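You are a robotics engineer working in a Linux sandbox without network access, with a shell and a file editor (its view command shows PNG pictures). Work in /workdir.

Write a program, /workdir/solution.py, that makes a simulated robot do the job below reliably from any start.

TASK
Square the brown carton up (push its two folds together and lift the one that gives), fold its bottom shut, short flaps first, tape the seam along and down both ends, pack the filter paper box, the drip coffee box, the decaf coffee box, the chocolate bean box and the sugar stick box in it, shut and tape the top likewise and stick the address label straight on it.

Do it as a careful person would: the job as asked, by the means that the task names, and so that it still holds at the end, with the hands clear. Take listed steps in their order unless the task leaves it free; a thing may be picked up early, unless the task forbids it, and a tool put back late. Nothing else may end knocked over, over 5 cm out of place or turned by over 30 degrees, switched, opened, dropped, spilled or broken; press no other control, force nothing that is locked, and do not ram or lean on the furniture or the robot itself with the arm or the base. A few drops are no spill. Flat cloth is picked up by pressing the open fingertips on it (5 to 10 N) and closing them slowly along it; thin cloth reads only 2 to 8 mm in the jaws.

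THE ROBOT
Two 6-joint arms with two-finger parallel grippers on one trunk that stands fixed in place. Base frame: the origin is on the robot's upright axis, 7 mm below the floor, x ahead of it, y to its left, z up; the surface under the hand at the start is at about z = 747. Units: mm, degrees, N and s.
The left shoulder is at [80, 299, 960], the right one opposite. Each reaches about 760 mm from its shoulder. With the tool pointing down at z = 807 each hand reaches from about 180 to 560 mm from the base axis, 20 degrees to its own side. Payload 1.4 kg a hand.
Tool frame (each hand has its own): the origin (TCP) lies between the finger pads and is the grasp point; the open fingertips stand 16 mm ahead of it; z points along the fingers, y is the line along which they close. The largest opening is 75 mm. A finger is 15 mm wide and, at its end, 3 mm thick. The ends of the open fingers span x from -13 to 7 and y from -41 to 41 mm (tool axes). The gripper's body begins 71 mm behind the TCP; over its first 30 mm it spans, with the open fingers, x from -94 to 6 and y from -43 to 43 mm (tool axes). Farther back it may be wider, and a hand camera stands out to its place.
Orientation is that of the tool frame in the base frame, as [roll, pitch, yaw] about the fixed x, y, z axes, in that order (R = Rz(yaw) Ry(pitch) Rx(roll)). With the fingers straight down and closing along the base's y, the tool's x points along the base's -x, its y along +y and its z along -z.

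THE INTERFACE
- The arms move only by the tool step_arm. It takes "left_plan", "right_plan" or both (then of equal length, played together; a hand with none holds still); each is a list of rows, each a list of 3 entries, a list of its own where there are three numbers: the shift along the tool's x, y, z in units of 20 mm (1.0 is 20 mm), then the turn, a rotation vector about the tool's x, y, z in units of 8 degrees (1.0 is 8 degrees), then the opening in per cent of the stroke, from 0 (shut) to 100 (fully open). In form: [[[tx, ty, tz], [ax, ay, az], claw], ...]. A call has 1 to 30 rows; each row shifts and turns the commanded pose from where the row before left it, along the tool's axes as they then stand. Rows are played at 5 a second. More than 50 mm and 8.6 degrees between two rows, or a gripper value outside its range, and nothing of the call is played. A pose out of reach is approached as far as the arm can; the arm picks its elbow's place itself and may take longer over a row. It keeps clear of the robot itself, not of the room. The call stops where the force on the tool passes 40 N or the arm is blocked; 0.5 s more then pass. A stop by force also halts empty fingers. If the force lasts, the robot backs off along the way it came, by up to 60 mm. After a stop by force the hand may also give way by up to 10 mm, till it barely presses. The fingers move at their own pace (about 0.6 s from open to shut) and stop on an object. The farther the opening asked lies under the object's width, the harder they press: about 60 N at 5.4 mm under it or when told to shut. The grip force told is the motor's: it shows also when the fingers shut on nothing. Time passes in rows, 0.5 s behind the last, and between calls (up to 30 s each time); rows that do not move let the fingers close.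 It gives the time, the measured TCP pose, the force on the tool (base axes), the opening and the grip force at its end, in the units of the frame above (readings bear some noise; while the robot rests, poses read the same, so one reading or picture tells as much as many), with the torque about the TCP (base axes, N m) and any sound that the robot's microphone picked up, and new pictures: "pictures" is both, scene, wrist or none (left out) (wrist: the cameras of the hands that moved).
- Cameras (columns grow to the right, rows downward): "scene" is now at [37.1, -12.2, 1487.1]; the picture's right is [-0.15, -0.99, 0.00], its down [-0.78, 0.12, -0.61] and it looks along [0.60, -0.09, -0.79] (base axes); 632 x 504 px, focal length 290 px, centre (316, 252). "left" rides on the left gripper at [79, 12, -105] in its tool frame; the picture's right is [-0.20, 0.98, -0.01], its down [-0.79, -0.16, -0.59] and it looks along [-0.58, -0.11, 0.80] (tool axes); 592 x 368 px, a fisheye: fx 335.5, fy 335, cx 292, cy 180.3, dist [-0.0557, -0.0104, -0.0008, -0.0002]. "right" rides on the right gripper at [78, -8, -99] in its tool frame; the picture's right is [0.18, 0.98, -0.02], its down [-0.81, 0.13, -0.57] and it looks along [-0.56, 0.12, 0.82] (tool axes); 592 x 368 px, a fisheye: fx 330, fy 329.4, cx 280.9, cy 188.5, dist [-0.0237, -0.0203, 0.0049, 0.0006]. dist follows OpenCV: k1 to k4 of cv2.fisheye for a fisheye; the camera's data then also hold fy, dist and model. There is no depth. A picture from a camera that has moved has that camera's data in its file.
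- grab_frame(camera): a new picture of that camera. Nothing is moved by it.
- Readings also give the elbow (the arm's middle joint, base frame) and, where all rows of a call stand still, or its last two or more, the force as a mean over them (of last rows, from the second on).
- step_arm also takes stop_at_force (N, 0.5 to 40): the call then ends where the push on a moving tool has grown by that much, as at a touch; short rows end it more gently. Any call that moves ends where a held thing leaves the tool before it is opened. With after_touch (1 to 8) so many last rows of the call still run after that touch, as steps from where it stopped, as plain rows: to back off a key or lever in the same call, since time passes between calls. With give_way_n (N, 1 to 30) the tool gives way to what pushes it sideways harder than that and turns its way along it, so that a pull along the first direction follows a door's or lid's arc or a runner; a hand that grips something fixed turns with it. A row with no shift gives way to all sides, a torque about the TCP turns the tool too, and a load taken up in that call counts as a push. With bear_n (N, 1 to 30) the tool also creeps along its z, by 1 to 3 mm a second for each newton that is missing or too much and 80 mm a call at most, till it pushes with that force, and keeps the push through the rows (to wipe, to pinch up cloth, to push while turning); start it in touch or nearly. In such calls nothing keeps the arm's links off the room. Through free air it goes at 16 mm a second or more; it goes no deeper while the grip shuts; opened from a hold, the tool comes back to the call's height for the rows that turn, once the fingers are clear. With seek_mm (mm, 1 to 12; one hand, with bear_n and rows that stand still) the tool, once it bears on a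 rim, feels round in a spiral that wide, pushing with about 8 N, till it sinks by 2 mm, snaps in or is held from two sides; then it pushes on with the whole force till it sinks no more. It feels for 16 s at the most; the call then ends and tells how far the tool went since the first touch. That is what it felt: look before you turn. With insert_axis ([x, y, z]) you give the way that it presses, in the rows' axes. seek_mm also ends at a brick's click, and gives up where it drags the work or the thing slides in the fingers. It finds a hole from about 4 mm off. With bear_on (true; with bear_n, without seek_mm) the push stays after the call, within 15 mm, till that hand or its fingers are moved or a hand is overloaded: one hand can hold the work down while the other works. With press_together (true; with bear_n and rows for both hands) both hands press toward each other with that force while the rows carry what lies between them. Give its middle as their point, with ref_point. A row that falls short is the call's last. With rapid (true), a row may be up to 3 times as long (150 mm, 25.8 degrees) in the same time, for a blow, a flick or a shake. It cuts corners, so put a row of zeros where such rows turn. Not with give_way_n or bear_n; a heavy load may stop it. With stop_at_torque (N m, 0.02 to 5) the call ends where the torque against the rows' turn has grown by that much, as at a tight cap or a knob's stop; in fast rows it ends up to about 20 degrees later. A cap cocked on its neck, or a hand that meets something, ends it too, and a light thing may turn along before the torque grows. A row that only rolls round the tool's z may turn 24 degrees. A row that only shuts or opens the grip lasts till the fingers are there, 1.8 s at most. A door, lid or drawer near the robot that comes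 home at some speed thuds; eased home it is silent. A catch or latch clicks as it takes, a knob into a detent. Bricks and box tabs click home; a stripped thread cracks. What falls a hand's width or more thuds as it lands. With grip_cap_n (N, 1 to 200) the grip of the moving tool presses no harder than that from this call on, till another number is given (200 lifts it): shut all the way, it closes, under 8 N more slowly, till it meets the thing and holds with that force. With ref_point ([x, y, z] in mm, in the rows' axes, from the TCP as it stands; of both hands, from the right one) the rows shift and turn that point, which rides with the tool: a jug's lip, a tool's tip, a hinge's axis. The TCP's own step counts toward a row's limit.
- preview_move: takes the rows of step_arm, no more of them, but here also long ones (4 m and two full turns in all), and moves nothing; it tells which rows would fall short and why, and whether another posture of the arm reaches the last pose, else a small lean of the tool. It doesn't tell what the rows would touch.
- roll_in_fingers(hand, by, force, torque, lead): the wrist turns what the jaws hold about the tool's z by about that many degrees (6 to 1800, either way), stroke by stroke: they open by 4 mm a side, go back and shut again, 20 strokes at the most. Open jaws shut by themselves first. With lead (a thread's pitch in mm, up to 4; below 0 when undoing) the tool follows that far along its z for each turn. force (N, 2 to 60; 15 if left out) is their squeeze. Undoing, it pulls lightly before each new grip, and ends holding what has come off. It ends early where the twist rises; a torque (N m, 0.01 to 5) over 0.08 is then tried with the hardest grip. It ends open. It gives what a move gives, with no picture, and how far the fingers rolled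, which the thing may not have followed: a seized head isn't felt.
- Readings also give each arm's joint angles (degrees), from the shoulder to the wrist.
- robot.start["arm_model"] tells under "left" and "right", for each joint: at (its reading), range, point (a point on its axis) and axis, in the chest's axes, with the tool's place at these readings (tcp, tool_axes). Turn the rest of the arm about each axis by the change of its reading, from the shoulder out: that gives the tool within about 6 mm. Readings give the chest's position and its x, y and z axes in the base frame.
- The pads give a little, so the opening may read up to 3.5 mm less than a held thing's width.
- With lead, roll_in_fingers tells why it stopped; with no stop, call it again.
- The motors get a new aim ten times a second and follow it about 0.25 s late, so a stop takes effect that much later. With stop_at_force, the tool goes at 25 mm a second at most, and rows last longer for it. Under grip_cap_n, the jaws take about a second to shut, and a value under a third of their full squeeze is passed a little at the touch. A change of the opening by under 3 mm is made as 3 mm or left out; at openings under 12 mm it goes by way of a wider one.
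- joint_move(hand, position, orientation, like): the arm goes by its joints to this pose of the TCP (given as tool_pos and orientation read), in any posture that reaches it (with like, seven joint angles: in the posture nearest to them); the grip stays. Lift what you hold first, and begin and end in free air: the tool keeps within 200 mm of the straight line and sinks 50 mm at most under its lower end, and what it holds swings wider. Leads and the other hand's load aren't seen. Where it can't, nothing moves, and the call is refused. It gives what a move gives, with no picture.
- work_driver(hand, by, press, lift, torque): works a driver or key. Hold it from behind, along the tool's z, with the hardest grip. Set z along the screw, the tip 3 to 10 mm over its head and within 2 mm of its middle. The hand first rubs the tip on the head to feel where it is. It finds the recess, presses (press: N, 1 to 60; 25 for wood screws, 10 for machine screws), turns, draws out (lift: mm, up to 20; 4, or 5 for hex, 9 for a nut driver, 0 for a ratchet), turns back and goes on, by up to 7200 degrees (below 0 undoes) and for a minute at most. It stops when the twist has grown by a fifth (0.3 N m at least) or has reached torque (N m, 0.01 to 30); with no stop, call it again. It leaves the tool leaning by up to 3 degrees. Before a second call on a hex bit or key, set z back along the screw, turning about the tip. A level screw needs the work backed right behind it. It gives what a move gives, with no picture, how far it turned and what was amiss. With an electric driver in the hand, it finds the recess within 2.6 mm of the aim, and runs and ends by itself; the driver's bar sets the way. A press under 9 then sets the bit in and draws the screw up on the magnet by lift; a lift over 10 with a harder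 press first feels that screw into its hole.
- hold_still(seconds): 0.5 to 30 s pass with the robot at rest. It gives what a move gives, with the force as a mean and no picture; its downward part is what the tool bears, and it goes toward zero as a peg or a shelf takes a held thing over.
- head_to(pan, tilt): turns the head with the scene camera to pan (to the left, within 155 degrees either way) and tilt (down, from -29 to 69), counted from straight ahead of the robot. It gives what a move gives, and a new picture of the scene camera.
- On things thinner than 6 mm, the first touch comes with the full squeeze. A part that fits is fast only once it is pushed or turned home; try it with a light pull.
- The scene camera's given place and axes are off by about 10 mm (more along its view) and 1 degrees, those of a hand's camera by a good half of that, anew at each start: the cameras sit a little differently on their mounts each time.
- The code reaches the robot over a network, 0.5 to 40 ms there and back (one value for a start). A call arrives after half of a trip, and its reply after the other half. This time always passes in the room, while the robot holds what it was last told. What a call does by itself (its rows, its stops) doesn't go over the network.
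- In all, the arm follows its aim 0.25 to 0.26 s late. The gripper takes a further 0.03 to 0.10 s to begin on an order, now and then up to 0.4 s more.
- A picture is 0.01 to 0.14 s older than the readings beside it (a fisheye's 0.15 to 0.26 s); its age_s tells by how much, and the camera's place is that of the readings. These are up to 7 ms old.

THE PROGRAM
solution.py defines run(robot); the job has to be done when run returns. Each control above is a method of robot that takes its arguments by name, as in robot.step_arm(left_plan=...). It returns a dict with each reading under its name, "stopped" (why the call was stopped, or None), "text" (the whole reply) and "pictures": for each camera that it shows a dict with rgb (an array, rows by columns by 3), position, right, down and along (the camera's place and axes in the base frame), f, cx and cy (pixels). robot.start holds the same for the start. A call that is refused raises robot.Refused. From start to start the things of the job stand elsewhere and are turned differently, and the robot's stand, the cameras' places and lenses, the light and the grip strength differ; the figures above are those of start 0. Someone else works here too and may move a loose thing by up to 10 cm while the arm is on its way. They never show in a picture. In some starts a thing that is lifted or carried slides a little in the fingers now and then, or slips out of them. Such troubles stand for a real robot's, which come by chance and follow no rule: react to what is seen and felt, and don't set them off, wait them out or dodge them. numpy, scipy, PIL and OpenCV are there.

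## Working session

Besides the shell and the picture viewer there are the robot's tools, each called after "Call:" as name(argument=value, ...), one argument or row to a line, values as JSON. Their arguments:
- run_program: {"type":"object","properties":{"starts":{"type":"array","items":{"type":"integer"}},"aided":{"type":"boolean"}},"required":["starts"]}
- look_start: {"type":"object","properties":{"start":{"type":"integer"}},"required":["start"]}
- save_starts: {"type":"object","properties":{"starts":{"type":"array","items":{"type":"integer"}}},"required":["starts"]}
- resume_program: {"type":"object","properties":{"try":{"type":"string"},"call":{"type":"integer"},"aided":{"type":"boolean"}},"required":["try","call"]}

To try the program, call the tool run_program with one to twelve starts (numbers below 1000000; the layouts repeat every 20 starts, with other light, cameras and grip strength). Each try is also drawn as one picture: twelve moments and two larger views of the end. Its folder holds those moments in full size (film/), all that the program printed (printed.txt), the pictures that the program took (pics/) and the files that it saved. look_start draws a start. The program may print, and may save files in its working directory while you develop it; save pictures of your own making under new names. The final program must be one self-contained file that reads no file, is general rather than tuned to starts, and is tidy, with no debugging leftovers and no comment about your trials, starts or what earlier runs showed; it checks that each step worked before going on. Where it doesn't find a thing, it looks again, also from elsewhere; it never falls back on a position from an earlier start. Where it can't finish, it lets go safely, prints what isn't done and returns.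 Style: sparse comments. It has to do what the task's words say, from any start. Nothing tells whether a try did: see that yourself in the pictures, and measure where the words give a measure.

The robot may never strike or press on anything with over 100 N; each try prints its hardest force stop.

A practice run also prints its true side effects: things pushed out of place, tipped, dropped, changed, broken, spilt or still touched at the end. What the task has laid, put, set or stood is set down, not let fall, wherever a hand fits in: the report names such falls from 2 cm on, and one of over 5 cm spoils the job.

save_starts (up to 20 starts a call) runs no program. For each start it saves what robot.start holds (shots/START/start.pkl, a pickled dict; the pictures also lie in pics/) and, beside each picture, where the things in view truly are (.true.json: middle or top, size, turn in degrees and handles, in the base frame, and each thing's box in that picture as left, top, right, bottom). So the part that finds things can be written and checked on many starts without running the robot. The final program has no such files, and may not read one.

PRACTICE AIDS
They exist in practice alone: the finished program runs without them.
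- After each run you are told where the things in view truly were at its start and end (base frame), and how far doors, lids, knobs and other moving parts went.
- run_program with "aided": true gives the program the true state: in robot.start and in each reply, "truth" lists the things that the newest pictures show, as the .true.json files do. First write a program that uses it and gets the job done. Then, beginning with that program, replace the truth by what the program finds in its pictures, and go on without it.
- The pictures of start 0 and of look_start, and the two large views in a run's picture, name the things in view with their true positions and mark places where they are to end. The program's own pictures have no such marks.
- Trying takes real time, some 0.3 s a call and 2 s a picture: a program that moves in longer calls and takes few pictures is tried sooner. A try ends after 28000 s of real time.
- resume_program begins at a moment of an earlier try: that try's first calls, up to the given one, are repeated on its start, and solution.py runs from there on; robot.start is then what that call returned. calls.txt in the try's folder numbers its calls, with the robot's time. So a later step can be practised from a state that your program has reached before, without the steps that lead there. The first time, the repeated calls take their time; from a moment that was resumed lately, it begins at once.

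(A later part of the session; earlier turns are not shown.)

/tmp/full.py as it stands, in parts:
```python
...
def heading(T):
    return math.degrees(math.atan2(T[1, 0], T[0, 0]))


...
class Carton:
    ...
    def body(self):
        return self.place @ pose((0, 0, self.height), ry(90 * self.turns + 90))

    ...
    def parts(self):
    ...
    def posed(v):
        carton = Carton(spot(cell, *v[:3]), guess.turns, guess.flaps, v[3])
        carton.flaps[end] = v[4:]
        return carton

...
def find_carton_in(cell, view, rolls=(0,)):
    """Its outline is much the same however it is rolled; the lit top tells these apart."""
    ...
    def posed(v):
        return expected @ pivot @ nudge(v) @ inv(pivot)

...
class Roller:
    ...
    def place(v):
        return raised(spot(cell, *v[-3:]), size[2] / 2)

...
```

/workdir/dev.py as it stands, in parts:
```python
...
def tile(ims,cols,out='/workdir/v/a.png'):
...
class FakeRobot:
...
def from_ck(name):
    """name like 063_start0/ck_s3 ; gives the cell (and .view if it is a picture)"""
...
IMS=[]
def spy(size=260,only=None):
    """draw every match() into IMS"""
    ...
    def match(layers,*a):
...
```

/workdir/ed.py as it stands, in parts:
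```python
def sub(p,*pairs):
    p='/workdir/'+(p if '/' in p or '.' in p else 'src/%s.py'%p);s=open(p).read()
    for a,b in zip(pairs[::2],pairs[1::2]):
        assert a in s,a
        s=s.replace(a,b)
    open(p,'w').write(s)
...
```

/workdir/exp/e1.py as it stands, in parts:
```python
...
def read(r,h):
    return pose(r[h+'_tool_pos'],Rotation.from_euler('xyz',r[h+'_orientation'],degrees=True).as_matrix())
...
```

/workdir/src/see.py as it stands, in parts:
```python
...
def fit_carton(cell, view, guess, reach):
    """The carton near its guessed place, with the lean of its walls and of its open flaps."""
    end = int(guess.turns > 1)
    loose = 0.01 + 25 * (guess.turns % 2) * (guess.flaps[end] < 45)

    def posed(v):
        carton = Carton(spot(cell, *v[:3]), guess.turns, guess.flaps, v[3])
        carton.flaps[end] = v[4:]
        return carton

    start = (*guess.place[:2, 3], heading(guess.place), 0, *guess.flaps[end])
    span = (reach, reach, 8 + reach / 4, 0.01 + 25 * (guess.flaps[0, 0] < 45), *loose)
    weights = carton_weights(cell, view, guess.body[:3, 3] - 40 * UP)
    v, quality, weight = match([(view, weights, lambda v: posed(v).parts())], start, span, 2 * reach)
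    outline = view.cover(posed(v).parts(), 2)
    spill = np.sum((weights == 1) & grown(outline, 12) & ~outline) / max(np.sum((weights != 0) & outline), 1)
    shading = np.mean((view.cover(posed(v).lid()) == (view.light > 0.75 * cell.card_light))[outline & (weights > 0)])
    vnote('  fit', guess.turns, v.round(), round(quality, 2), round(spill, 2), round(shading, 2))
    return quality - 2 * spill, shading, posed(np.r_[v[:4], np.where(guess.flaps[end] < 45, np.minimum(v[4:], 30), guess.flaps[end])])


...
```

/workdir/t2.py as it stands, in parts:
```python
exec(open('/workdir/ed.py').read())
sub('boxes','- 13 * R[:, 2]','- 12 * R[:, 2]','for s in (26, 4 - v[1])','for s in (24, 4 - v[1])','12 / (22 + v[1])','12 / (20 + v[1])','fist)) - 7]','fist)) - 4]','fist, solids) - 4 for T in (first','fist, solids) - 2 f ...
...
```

View /workdir/v/a.png

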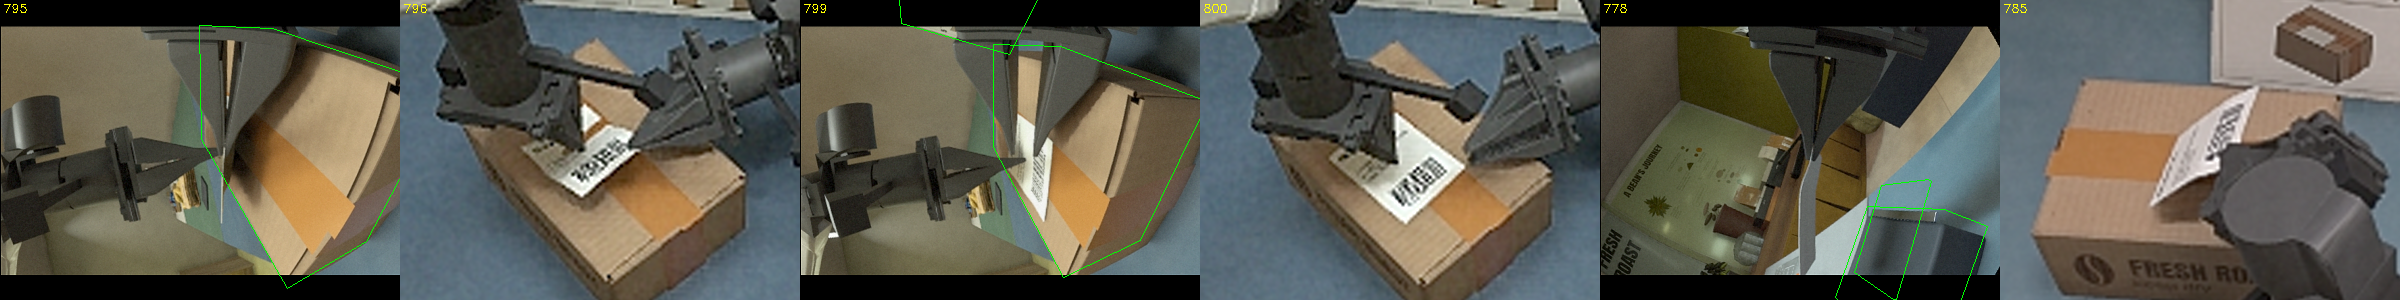

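```bash
cd /workdir && cat > pv.py <<'E'
# pv.py run_startS x0,y0,x1,y1 n1 n2 ... : crops of the program's own pictures
import sys,glob
from PIL import Image
box=eval(sys.argv[2]);F=glob.glob(f'/workdir/runs/{sys.argv[1]}/pics/*_*.png');n=lambda f:int(f.split('/')[-1].split('_')[0])
fs=[min(F,key=lambda f:abs(n(f)-int(a))) for a in sys.argv[3:]];print([f.split('/')[-1] for f in fs])
w=400;h=w*(box[3]-box[1])//(box[2]-box[0]);W=Image.new('RGB',(w*len(fs),h))
for i,f in enumerate(fs): I=Image.open(f);W.paste((I.crop(box) if 'scene' in f else I.rotate(180)).resize((w,h),Image.BICUBIC),(w*i,0))
W.save('/workdir/v/a.png')
E
python3 pv.py 078_start1 150,120,370,320 561 567 570
```

```text
['561_scene.png', '567_scene.png', '570_scene.png']
```

View /workdir/v/a.png

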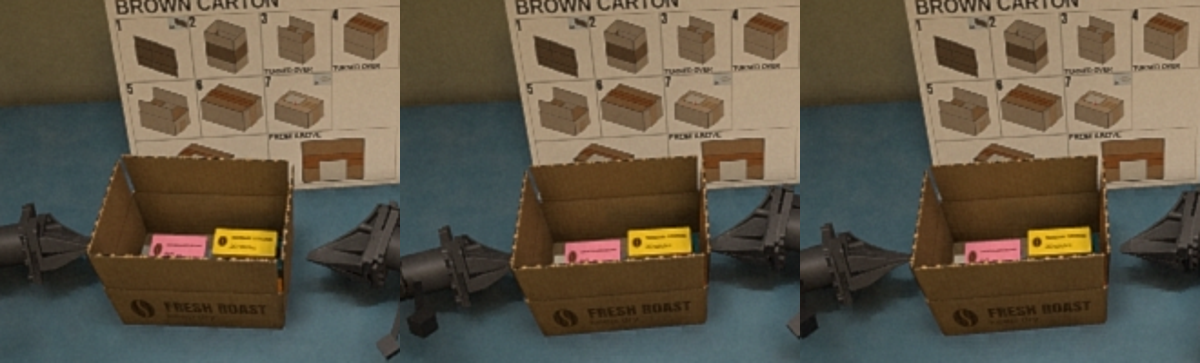

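```bash
cd /workdir && python3 pv.py 078_start1 150,120,370,320 584 588 592
```

```text
['582_scene.png', '590_scene.png', '590_scene.png']
```

View /workdir/v/a.png

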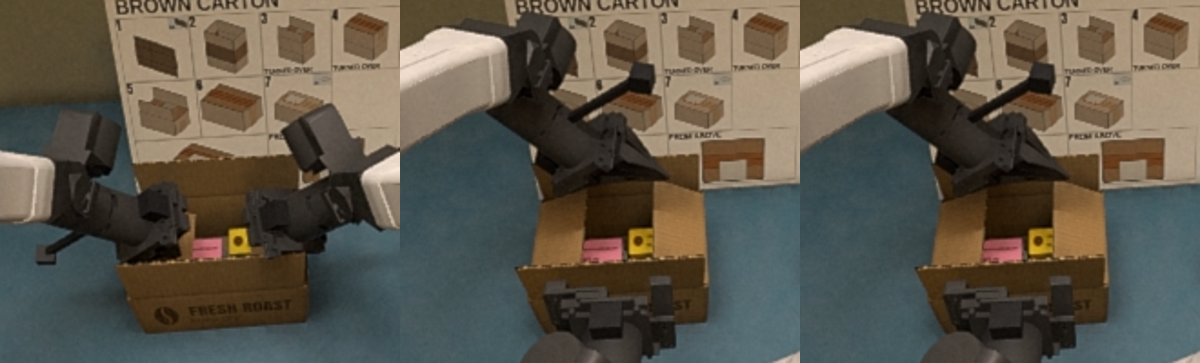

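```bash
cd /workdir && python3 pv.py 078_start1 150,120,370,320 594 598
```

```text
['595_scene.png', '598_scene.png']
```

View /workdir/v/a.png

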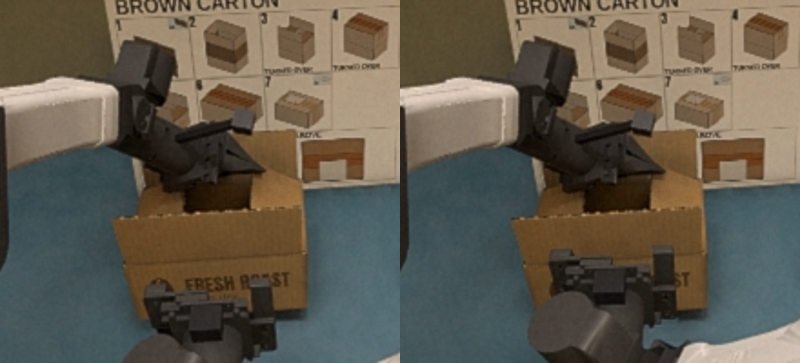

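```bash
cd /workdir && for s in 3 9; do T=1 ./lg 078 $s 9 9 | grep -B5 -A2 'snap' | head -22 | cut -c1-70; grep -E '^ +held \[' runs/078_start$s/log.txt | tr '\n' ' '; echo; done;  grep -E '^ +held \[' runs/078_start10/log.txt | head -2| tr '\n' ' '; for s in 1 4 6; do echo; T=1 ./lg 078 $s 9 9 | grep -E '^> (92|100|132) ' | tr '\n' ' '; done
```

```text
> -134 -48 1 -2 -4 d -0.3 -0.1 0.4 f 0 p 0 r 0
> -134 -48 1 -2 -4 d -0.4 -1.3 1.6 f 0 p 0 r 0
> -134 -48 0 -2 -4 d -0.6 -2.5 2.8 f 0 p 0 r 0
> -134 -48 -2 -2 -4 d -0.7 -3.7 4.0 f 0 p 0 r 0
> -134 -48 -2 -2 -4 d -0.7 -4.0 4.0 f 0 p 0 r 0
 !call 753 heard: rip, snap, rip
> -126 -48 3 -2 -3 d 0.0 -4.0 4.0 f 0 p 4.5 r 2
> -126 -48 0 -2 -3 d 0.0 -4.0 4.0 f 3 p 4.5 r 2
--
 tight 31 run_tape:1899 lay:1811 lead:1793
> 126 -50 0 1 5 d -0.8 1.0 -0.9 f -6 p -4.5 r 15
16
wall t=1531 l[459 -221 894] e[1 -1 3] F[-2 -1 -3] o22 r[443 51 849] e[
> 132 -45 -1 3 0 d -0.8 1.0 -0.9 f 0 p 0 r 15
 !call 799 heard: snap
 held [-5.3 1.4 -0.7 0.6 1.1 -0.5] 0.92
 held [4.2 -1.6 -0.4 0.4 -1.5 -1.5] 0.47
  held [ 1.6 -1.7 -0.2 -0.6 -0.5 -1.3] 0.45   held [ 4.9 -2.7  2.2  0.4  0.6 -0.7] 0.93   held [-3.   0.5 -0.5 -0.6  0.8 -0.6] 0.93   held [ 0.  -2.4 -0.8 -0.8 -0.6 -2.4] 0.4   held [ 0.8 -2.1 -1.1  0.3 -0.7 -0.9] 0.32   held [-2.5 -1.4 -1.2 -0.3 -0.1 -1. ] 0.48   held [ 5.8 -2.2  4.3 -0.   0.3 -1.2] 0.94   held [-5.3  1.4 -0.7  0.6  1.1 -0.5] 0.92   held [ 4.2 -1.6 -0.4  0.4 -1.5 -1.5] 0.47 
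 held [5.5 -0.2 1.6 -1.7 0.6 -3] 0.92
steady 36 75 [3.1 -56.3 -38.4 50.3 35.2 16.1]
held t=1206 l[504 262 1028] e[0 0 2] F[-1 0 -4] o22 r[483 42 861] e[-6
> -134 -48 1 3 5 d 0.0 0.0 0.0 f 0 p 0 r 0
> -134 -48 1 3 0 d 0.1 1.2 -1.2 f 0 p 0 r 0
 !call 636 heard: rip, snap, rip, snap, rip, snap, rip
> -126 -48 5 2 0 d 0.1 1.2 -1.2 f 0 p 4.5 r 4
 !call 637 heard: snap, rip
> -126 -48 0 2 1 d 0.1 1.2 -1.2 f 5 p 4.5 r 5
> -126 -30 0 1 1 d 0.1 1.2 -1.2 f 5 p 4.5 r 6
--
> 126 -32 0 4 5 d 0.0 0.4 -0.5 f -4 p -4.5 r 18
> 126 -50 0 4 6 d 0.0 0.4 -0.5 f -4 p -4.5 r 18
22
wall t=1271 l[472 -232 896] e[4 1 9] F[-1 -2 -4] o22 r[425 54 864] e[-
> 132 -45 1 7 2 d 0.0 0.4 -0.5 f 0 p 0 r 18
 !call 672 heard: snap
 held [-2.3 0.7 1.3 -2 0.1 -0.5] 0.9
 held [2.2 0 -2.8 -2.9 0.1 -1.9] 0.83
  held [-1.2 -1.   0.5 -0.1 -1.3 -0.4] 0.57   held [ 4.8 -0.2  4.3 -2.  -0.1 -2.8] 0.92   held [-1.6  0.3  0.4 -1.4 -0.  -0. ] 0.89   held [-1.  -2.  -1.9 -3.1  0.7 -1.8] 0.93   held [-3.4 -0.7 -2.6 -0.8 -1.  -0.5] 0.59   held [ 5.5 -0.2  1.6 -1.7  0.6 -3. ] 0.92   held [-2.3  0.7  1.3 -2.   0.1 -0.5] 0.9   held [ 2.2 -0.  -2.8 -2.9  0.1 -1.9] 0.83 
  held [ 2.9 -0.4 -0.   1.3 -0.8  0.6] 0.81   held [-2.9 -1.8  2.3 -1.9  0.2 -4.2] 0.92 
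> 92 12 -5 -9 0 d 1.4 -4.0 0.0 f -4 p -7.5 r 11 > 92 12 -4 -9 0 d 1.3 -2.8 0.0 f -4 p -7.5 r 11 > 92 12 -4 -7 0 d 1.2 -1.6 0.0 f -4 p -7.5 r 11 > 92 12 -2 -5 0 d 1.1 -0.4 0.0 f -3 p -7.5 r 11 > 92 20 13 2 4 d 1.1 -0.4 0.0 f 0 p 0 r 11 > 92 20 8 1 0 d 0.1 0.5 -0.9 f 0 p 0 r 11 > 100 20 6 2 -4 d 0.1 0.5 -0.9 f 0 p 0 r 11 > 132 16 6 3 -5 d 0.1 0.5 -0.9 f 0 p 0 r 11 > 132 -12 6 3 -6 d 0.1 0.5 -0.9 f 0 p 0 r 11 > 132 -12 5 2 -3 d -0.4 0.4 -0.5 f 0 p 0 r 11 > 132 -45 0 4 -1 d -0.4 0.4 -0.5 f 0 p 0 r 14 
> 92 12 -3 -1 0 d 0.7 -0.1 0.0 f -5 p -7.5 r 12 > 92 20 7 3 4 d 0.7 -0.1 0.0 f 0 p 0 r 12 > 100 20 6 0 2 d 0.7 -0.1 0.0 f 0 p 0 r 12 > 132 16 4 1 3 d 0.7 -0.1 0.0 f 0 p 0 r 12 > 132 -12 4 0 6 d 0.7 -0.1 0.0 f 0 p 0 r 12 > 132 -12 4 2 5 d 0.1 0.2 -0.6 f 0 p 0 r 12 > 132 -45 -4 2 1 d 0.0 0.2 -0.6 f 0 p 0 r 15 
> 92 12 6 6 0 d 0.6 2.4 -2.0 f -4 p -7.5 r 11 > 92 20 16 7 -6 d 0.6 2.4 -2.0 f 0 p 0 r 11 > 92 20 5 3 -5 d 0.0 1.2 -0.9 f 0 p 0 r 11 > 100 20 6 3 -4 d 0.0 1.2 -0.9 f 0 p 0 r 11 > 132 16 6 3 -5 d 0.0 1.2 -0.9 f 0 p 0 r 11 > 132 16 2 1 -1 d -0.5 1.0 -0.5 f 0 p 0 r 11 > 132 -12 0 0 1 d -0.5 1.0 -0.5 f 0 p 0 r 11 > 132 -45 0 3 2 d -0.5 1.0 -0.5 f 0 p 0 r 14 
```

```bash
cd /workdir && cat > /tmp/a1.py <<'E'
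exec(open('/workdir/dev.py').read())
c=from_ck('078_start10/ck_v301');spy(330)
k=find_carton_in(c,c.view);print(k.place[:2,3],heading(k.place))
c=from_ck('078_start18/ck_v872')
k=find_carton_in(c,c.view);print(k.place[:2,3],heading(k.place))
tile(IMS,4)
E
python3 /tmp/a1.py; for s in 1 3 4 5 6 8 9 10 12 16 18 19; do echo -n "$s: "; grep -E '^carton@' runs/078_start$s/log.txt | grep -E '\[90. 55.\]' | sed -E 's/.*@[0-9]+ ([0-9]).*err (\[[^]]*\]) ([-0-9]+).*/t\1\2\3/; s/\. /,/; s/[ .]//g' | tr '\n' ' '; echo; done
```

```text
  fit 1 [466. 128.  -1.   0.  90.  55.] 0.83 0.0 0.93
[466.  128.4] -1.2158950823784846
  fit 3 [446. 121. -52.  -0.  90.  90.] 0.94 0.0 0.96
[445.5 121.1] -51.8602610270194
1: t1[1,-3]-1 t1[3,-2]1 
3: t1[-0,-5]-1 t1[0,-1]2 t1[0,-2]3 
4: t1[1,-2]0 t1[1,1]2 t1[1,2]4 
5: t1[-3,3]-1 t1[-2,3]2 
6: t1[1,-4]-2 t1[2,-2]3 
8: t1[0,-2]0 t1[1,-2]2 t1[1,0]3 
9: t1[1,-2]0 t1[2,1]4 
10: t1[-1,-1]-2 t1[-0,1]2 t1[1,1]4 t1[2,1]5 
12: t1[0,-3]-2 t1[1,-1]3 t1[1,-1]3 
16: t1[10,-1]-1 t1[15,0]2 t1[13,-1]4 
18: t1[2,-2]-1 t1[2,-0]2 t1[3,-0]3 
19: t1[-0,-5]-1 t1[1,-2]2 t1[1,-2]2 t1[2,-3]2 t1[1,-2]2 
```

View /workdir/v/a.png

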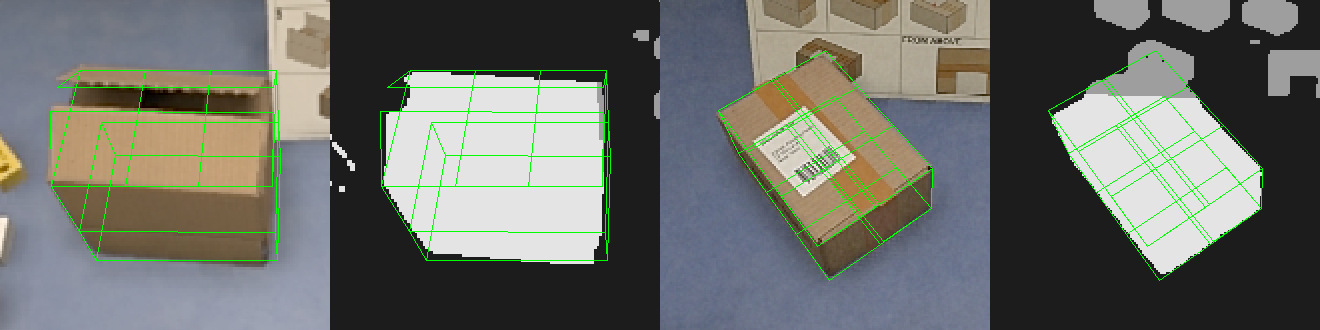

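```bash
cd /workdir && cat > evc.py <<'E'
# evc.py run [starts]: carton fit errors on recorded views
exec(open('/workdir/dev.py').read());from_ck('');vnote=lambda *a:None
import re,collections
run=sys.argv[1];G=collections.defaultdict(list)
for s in sys.argv[2:]:
    rows=[]
    for l in open(f'runs/{run}_start{s}/log.txt'):
        m=re.match(r'carton@(\d+) (\d) \[ *(\S+) +(\S+)\] (\S+) off.*\[ *(\S+) +(\S+)\] err \[ *(\S+) +(\S+)\] (\S+) ',l)
        if not m: continue
        n,t,x,y,a,f0,f1,dx,dy,da=map(float,m.groups())
        c=from_ck(f'{run}_start{s}/ck_v{int(n)}')
        if c.carton.turns!=t or c.holding['right']: continue
        k=find_carton_in(c,c.view)
        rows.append(((int(t),int(f0>45),int(f1>45)+int(f1>80),int(a<-30)),np.r_[k.place[:2,3]-(x-dx,y-dy),heading(k.place)-(a-da)]))
    med=np.median([e for k,e in rows if k[0]==3 and k[2]!=1 and not k[3]] or [0],axis=0)
    for k,e in rows: G[k].append(e-med)
for k in sorted(G): print(k,len(G[k]),np.mean(G[k],0),np.std(G[k],0))
E
exec 2>&1; (python3 evc.py 078 1 3 4 8 9 12 > /tmp/o1.txt &
sleep 4; python3 - <<'E'
exec(open('/workdir/ed.py').read())
sub('see','''        carton.flaps[end] = v[4:]
        return carton

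    start = (*guess.place[:2, 3], heading(guess.place), 0, *guess.flaps[end])
    span = (reach, reach, 8 + reach / 4, 0.01 + 25 * (guess.flaps[0, 0] < 45), *loose)''','''        carton.flaps[end] = v[4:6]
        return carton

    def shrunk(v):
        carton = posed(v)
        return [p + v[6] / 100 * (carton.body[:3, 3] - p) for p in carton.parts()]

    start = (*guess.place[:2, 3], heading(guess.place), 0, *guess.flaps[end], 1)
    span = (reach, reach, 8 + reach / 4, 0.01 + 25 * (guess.flaps[0, 0] < 45), *loose, 3)''',
'lambda v: posed(v).parts())], start','shrunk)], start','np.minimum(v[4:], 30)','np.minimum(v[4:6], 30)')
E
python3 evc.py 078 1 3 4 8 9 12 > /tmp/o2.txt; wait); paste /tmp/o1.txt /tmp/o2.txt; cat ed.py
```

```text
(0, 0, 0, 0) 12 [ 3.6 -2.   4.9] [17.3  1.8  9.4]	(0, 0, 0, 0) 12 [4.1 0.2 5.1] [17.   0.9  9.2]
(1, 0, 0, 0) 18 [-0.9  6.3 -0.4] [0.8 2.5 0.8]	(1, 0, 0, 0) 18 [-2.9  6.3  0.7] [0.6 2.4 0.5]
(1, 1, 0, 0) 16 [-0.3 -5.3 -0.6] [1.1 2.1 1. ]	(1, 1, 0, 0) 16 [-2.2 -4.8 -0.3] [1.4 2.2 1.2]
(1, 1, 1, 0) 16 [-2.  -5.   1.8] [1.2 1.6 1.8]	(1, 1, 1, 0) 16 [-1.6 -3.1  1.1] [1.2 2.  0.9]
(1, 1, 2, 0) 12 [-1.5 -1.7  2.4] [0.9 0.8 0.8]	(1, 1, 2, 0) 12 [-0.4 -0.6  1.5] [0.8 0.3 0.3]
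(2, 0, 0, 0) 6 [-3.2 -4.3  1.9] [1.3 1.  0.4]	(2, 0, 0, 0) 6 [-1.9 -2.1  1.1] [1.1 0.7 0.3]
(3, 0, 0, 0) 49 [0.3 0.5 0.1] [0.7 0.6 0.4]	(3, 0, 0, 0) 49 [0.2 0.2 0.2] [1.  0.7 0.4]
(3, 1, 0, 0) 9 [-1.2 -0.8 -0.7] [0.6 0.7 0.4]	(3, 1, 0, 0) 9 [-2.  -0.5 -0.5] [0.9 0.5 0.4]
(3, 1, 1, 0) 19 [-3.  -3.   0.4] [1.2 1.2 1. ]	(3, 1, 1, 0) 19 [-3.2 -1.6 -0.3] [1.1 0.9 0.5]
(3, 1, 2, 0) 24 [-8.2  1.6 -0.6] [16.1  9.7  1.8]	(3, 1, 2, 0) 24 [-6.5  2.8 -0.7] [16.1  9.7  1.6]
(3, 1, 2, 1) 9 [-14.    4.3 -13.8] [22.2  9.9 19. ]	(3, 1, 2, 1) 9 [-12.9   4.  -12.9] [22.4  9.7 18.8]
def sub(p,*pairs):
    p='/workdir/'+(p if '/' in p or '.' in p else 'src/%s.py'%p);s=open(p).read()
    for a,b in zip(pairs[::2],pairs[1::2]):
        assert a in s,a
        s=s.replace(a,b)
    open(p,'w').write(s)
def put(p,name,text):
    import re
    p='/workdir/'+(p if '/' in p or '.' in p else 'src/%s.py'%p);s=open(p).read()
    m=re.search(r'^(def|class) %s\b.*?(?=^\S|\Z)'%name,s,re.S|re.M)
    assert m,name
    s=s[:m.start()]+(text.strip('\n')+'\n\n\n' if text else '')+s[m.end():]
    open(p,'w').write(s.rstrip('\n')+'\n')
```

```bash
cd /workdir && grep -hE '^carton@' runs/078_start{1,3,4,8,9,12}/log.txt | sed -E 's/ +/ /g; s/\[ /[/g' | awk '{match($0,/err \[[-0-9]+/); e=substr($0,RSTART+5,RLENGTH-5)+0; if(e>12||e<-12)print}'; W=170 ./lg 078 4 10 10 | head -9
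```

```text
carton@847 3 [438. 127.] -11 off [-1. -3.] -1 shear 0 [90. 90.] err [-46. 31.] -5 tilt 90
carton@857 3 [443. 118.] -46 off [9. -2.] 4 shear 0 [90. 90.] err [-41. 22.] -40 tilt 90
carton@751 3 [437. 130.] -12 off [-3. -1.] -2 shear 0 [90. 90.] err [-49. 33.] -6 tilt 90
carton@762 3 [442. 122.] -47 off [9. -1.] 3 shear 0 [90. 90.] err [-44. 25.] -41 tilt 90
carton@160 0 [410. 89.] 16 off [3. 18.] 1 shear -5 [-0. 0.] err [44. -1.] 25 tilt 0
carton@163 0 [409. 94.] 16 off [1. 5.] 0 shear -2 [-0. 0.] err [44. 4.] 25 tilt 0
carton@783 3 [436. 128.] -14 off [-4. -3.] -4 shear 0 [90. 90.] err [-49. 30.] -6 tilt 90
carton@794 3 [441. 118.] -50 off [11. -3.] 0 shear 0 [90. 90.] err [-43. 20.] -42 tilt 90
STEP 10 stick the label on call 733 t 1416 10:02 cpu 139
carton@735 3 [486 100] -7 off [0 0] 0 shear 0 [90 90] err [0 4] -1
carton@736 3 [486 100] -7 off [0 0] 0 shear 0 [90 90] err [0 4] -1
moved t=1442 l[447 259 822] e[-1 1 -1] F[2 7 1] o0 r[396 9 824] e[-8 3 0] F[-1 -11 1] o0 btf=90 bw=88 ftf=90 ltf=90 rtf=90 
carton@751 3 [437 130] -12 off [-3 -1] -2 shear 0 [90 90] err [-49 33] -6
swivelled t=1470 l[574 194 815] e[0 3 -1] F[-2 -2 -1] o0 r[295 71 817] e[-1 -3 -5] F[1 0 -1] o0 btf=90 bw=88 ftf=90 rtf=90 
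carton@762 3 [442 122] -47 off [9 -1] 3 shear 0 [90 90] err [-44 25] -41
label plan -5 [16 65.9 0.9 -22.6 32.3]
off 772 [3 -2 -2] [0 0 0] 0.3 {'centre': [304.0, -340.0, 871.0], 'yaw': -71.0, 'tilt': 40, 'foot_top_z': [835.0, 907.0]}
```

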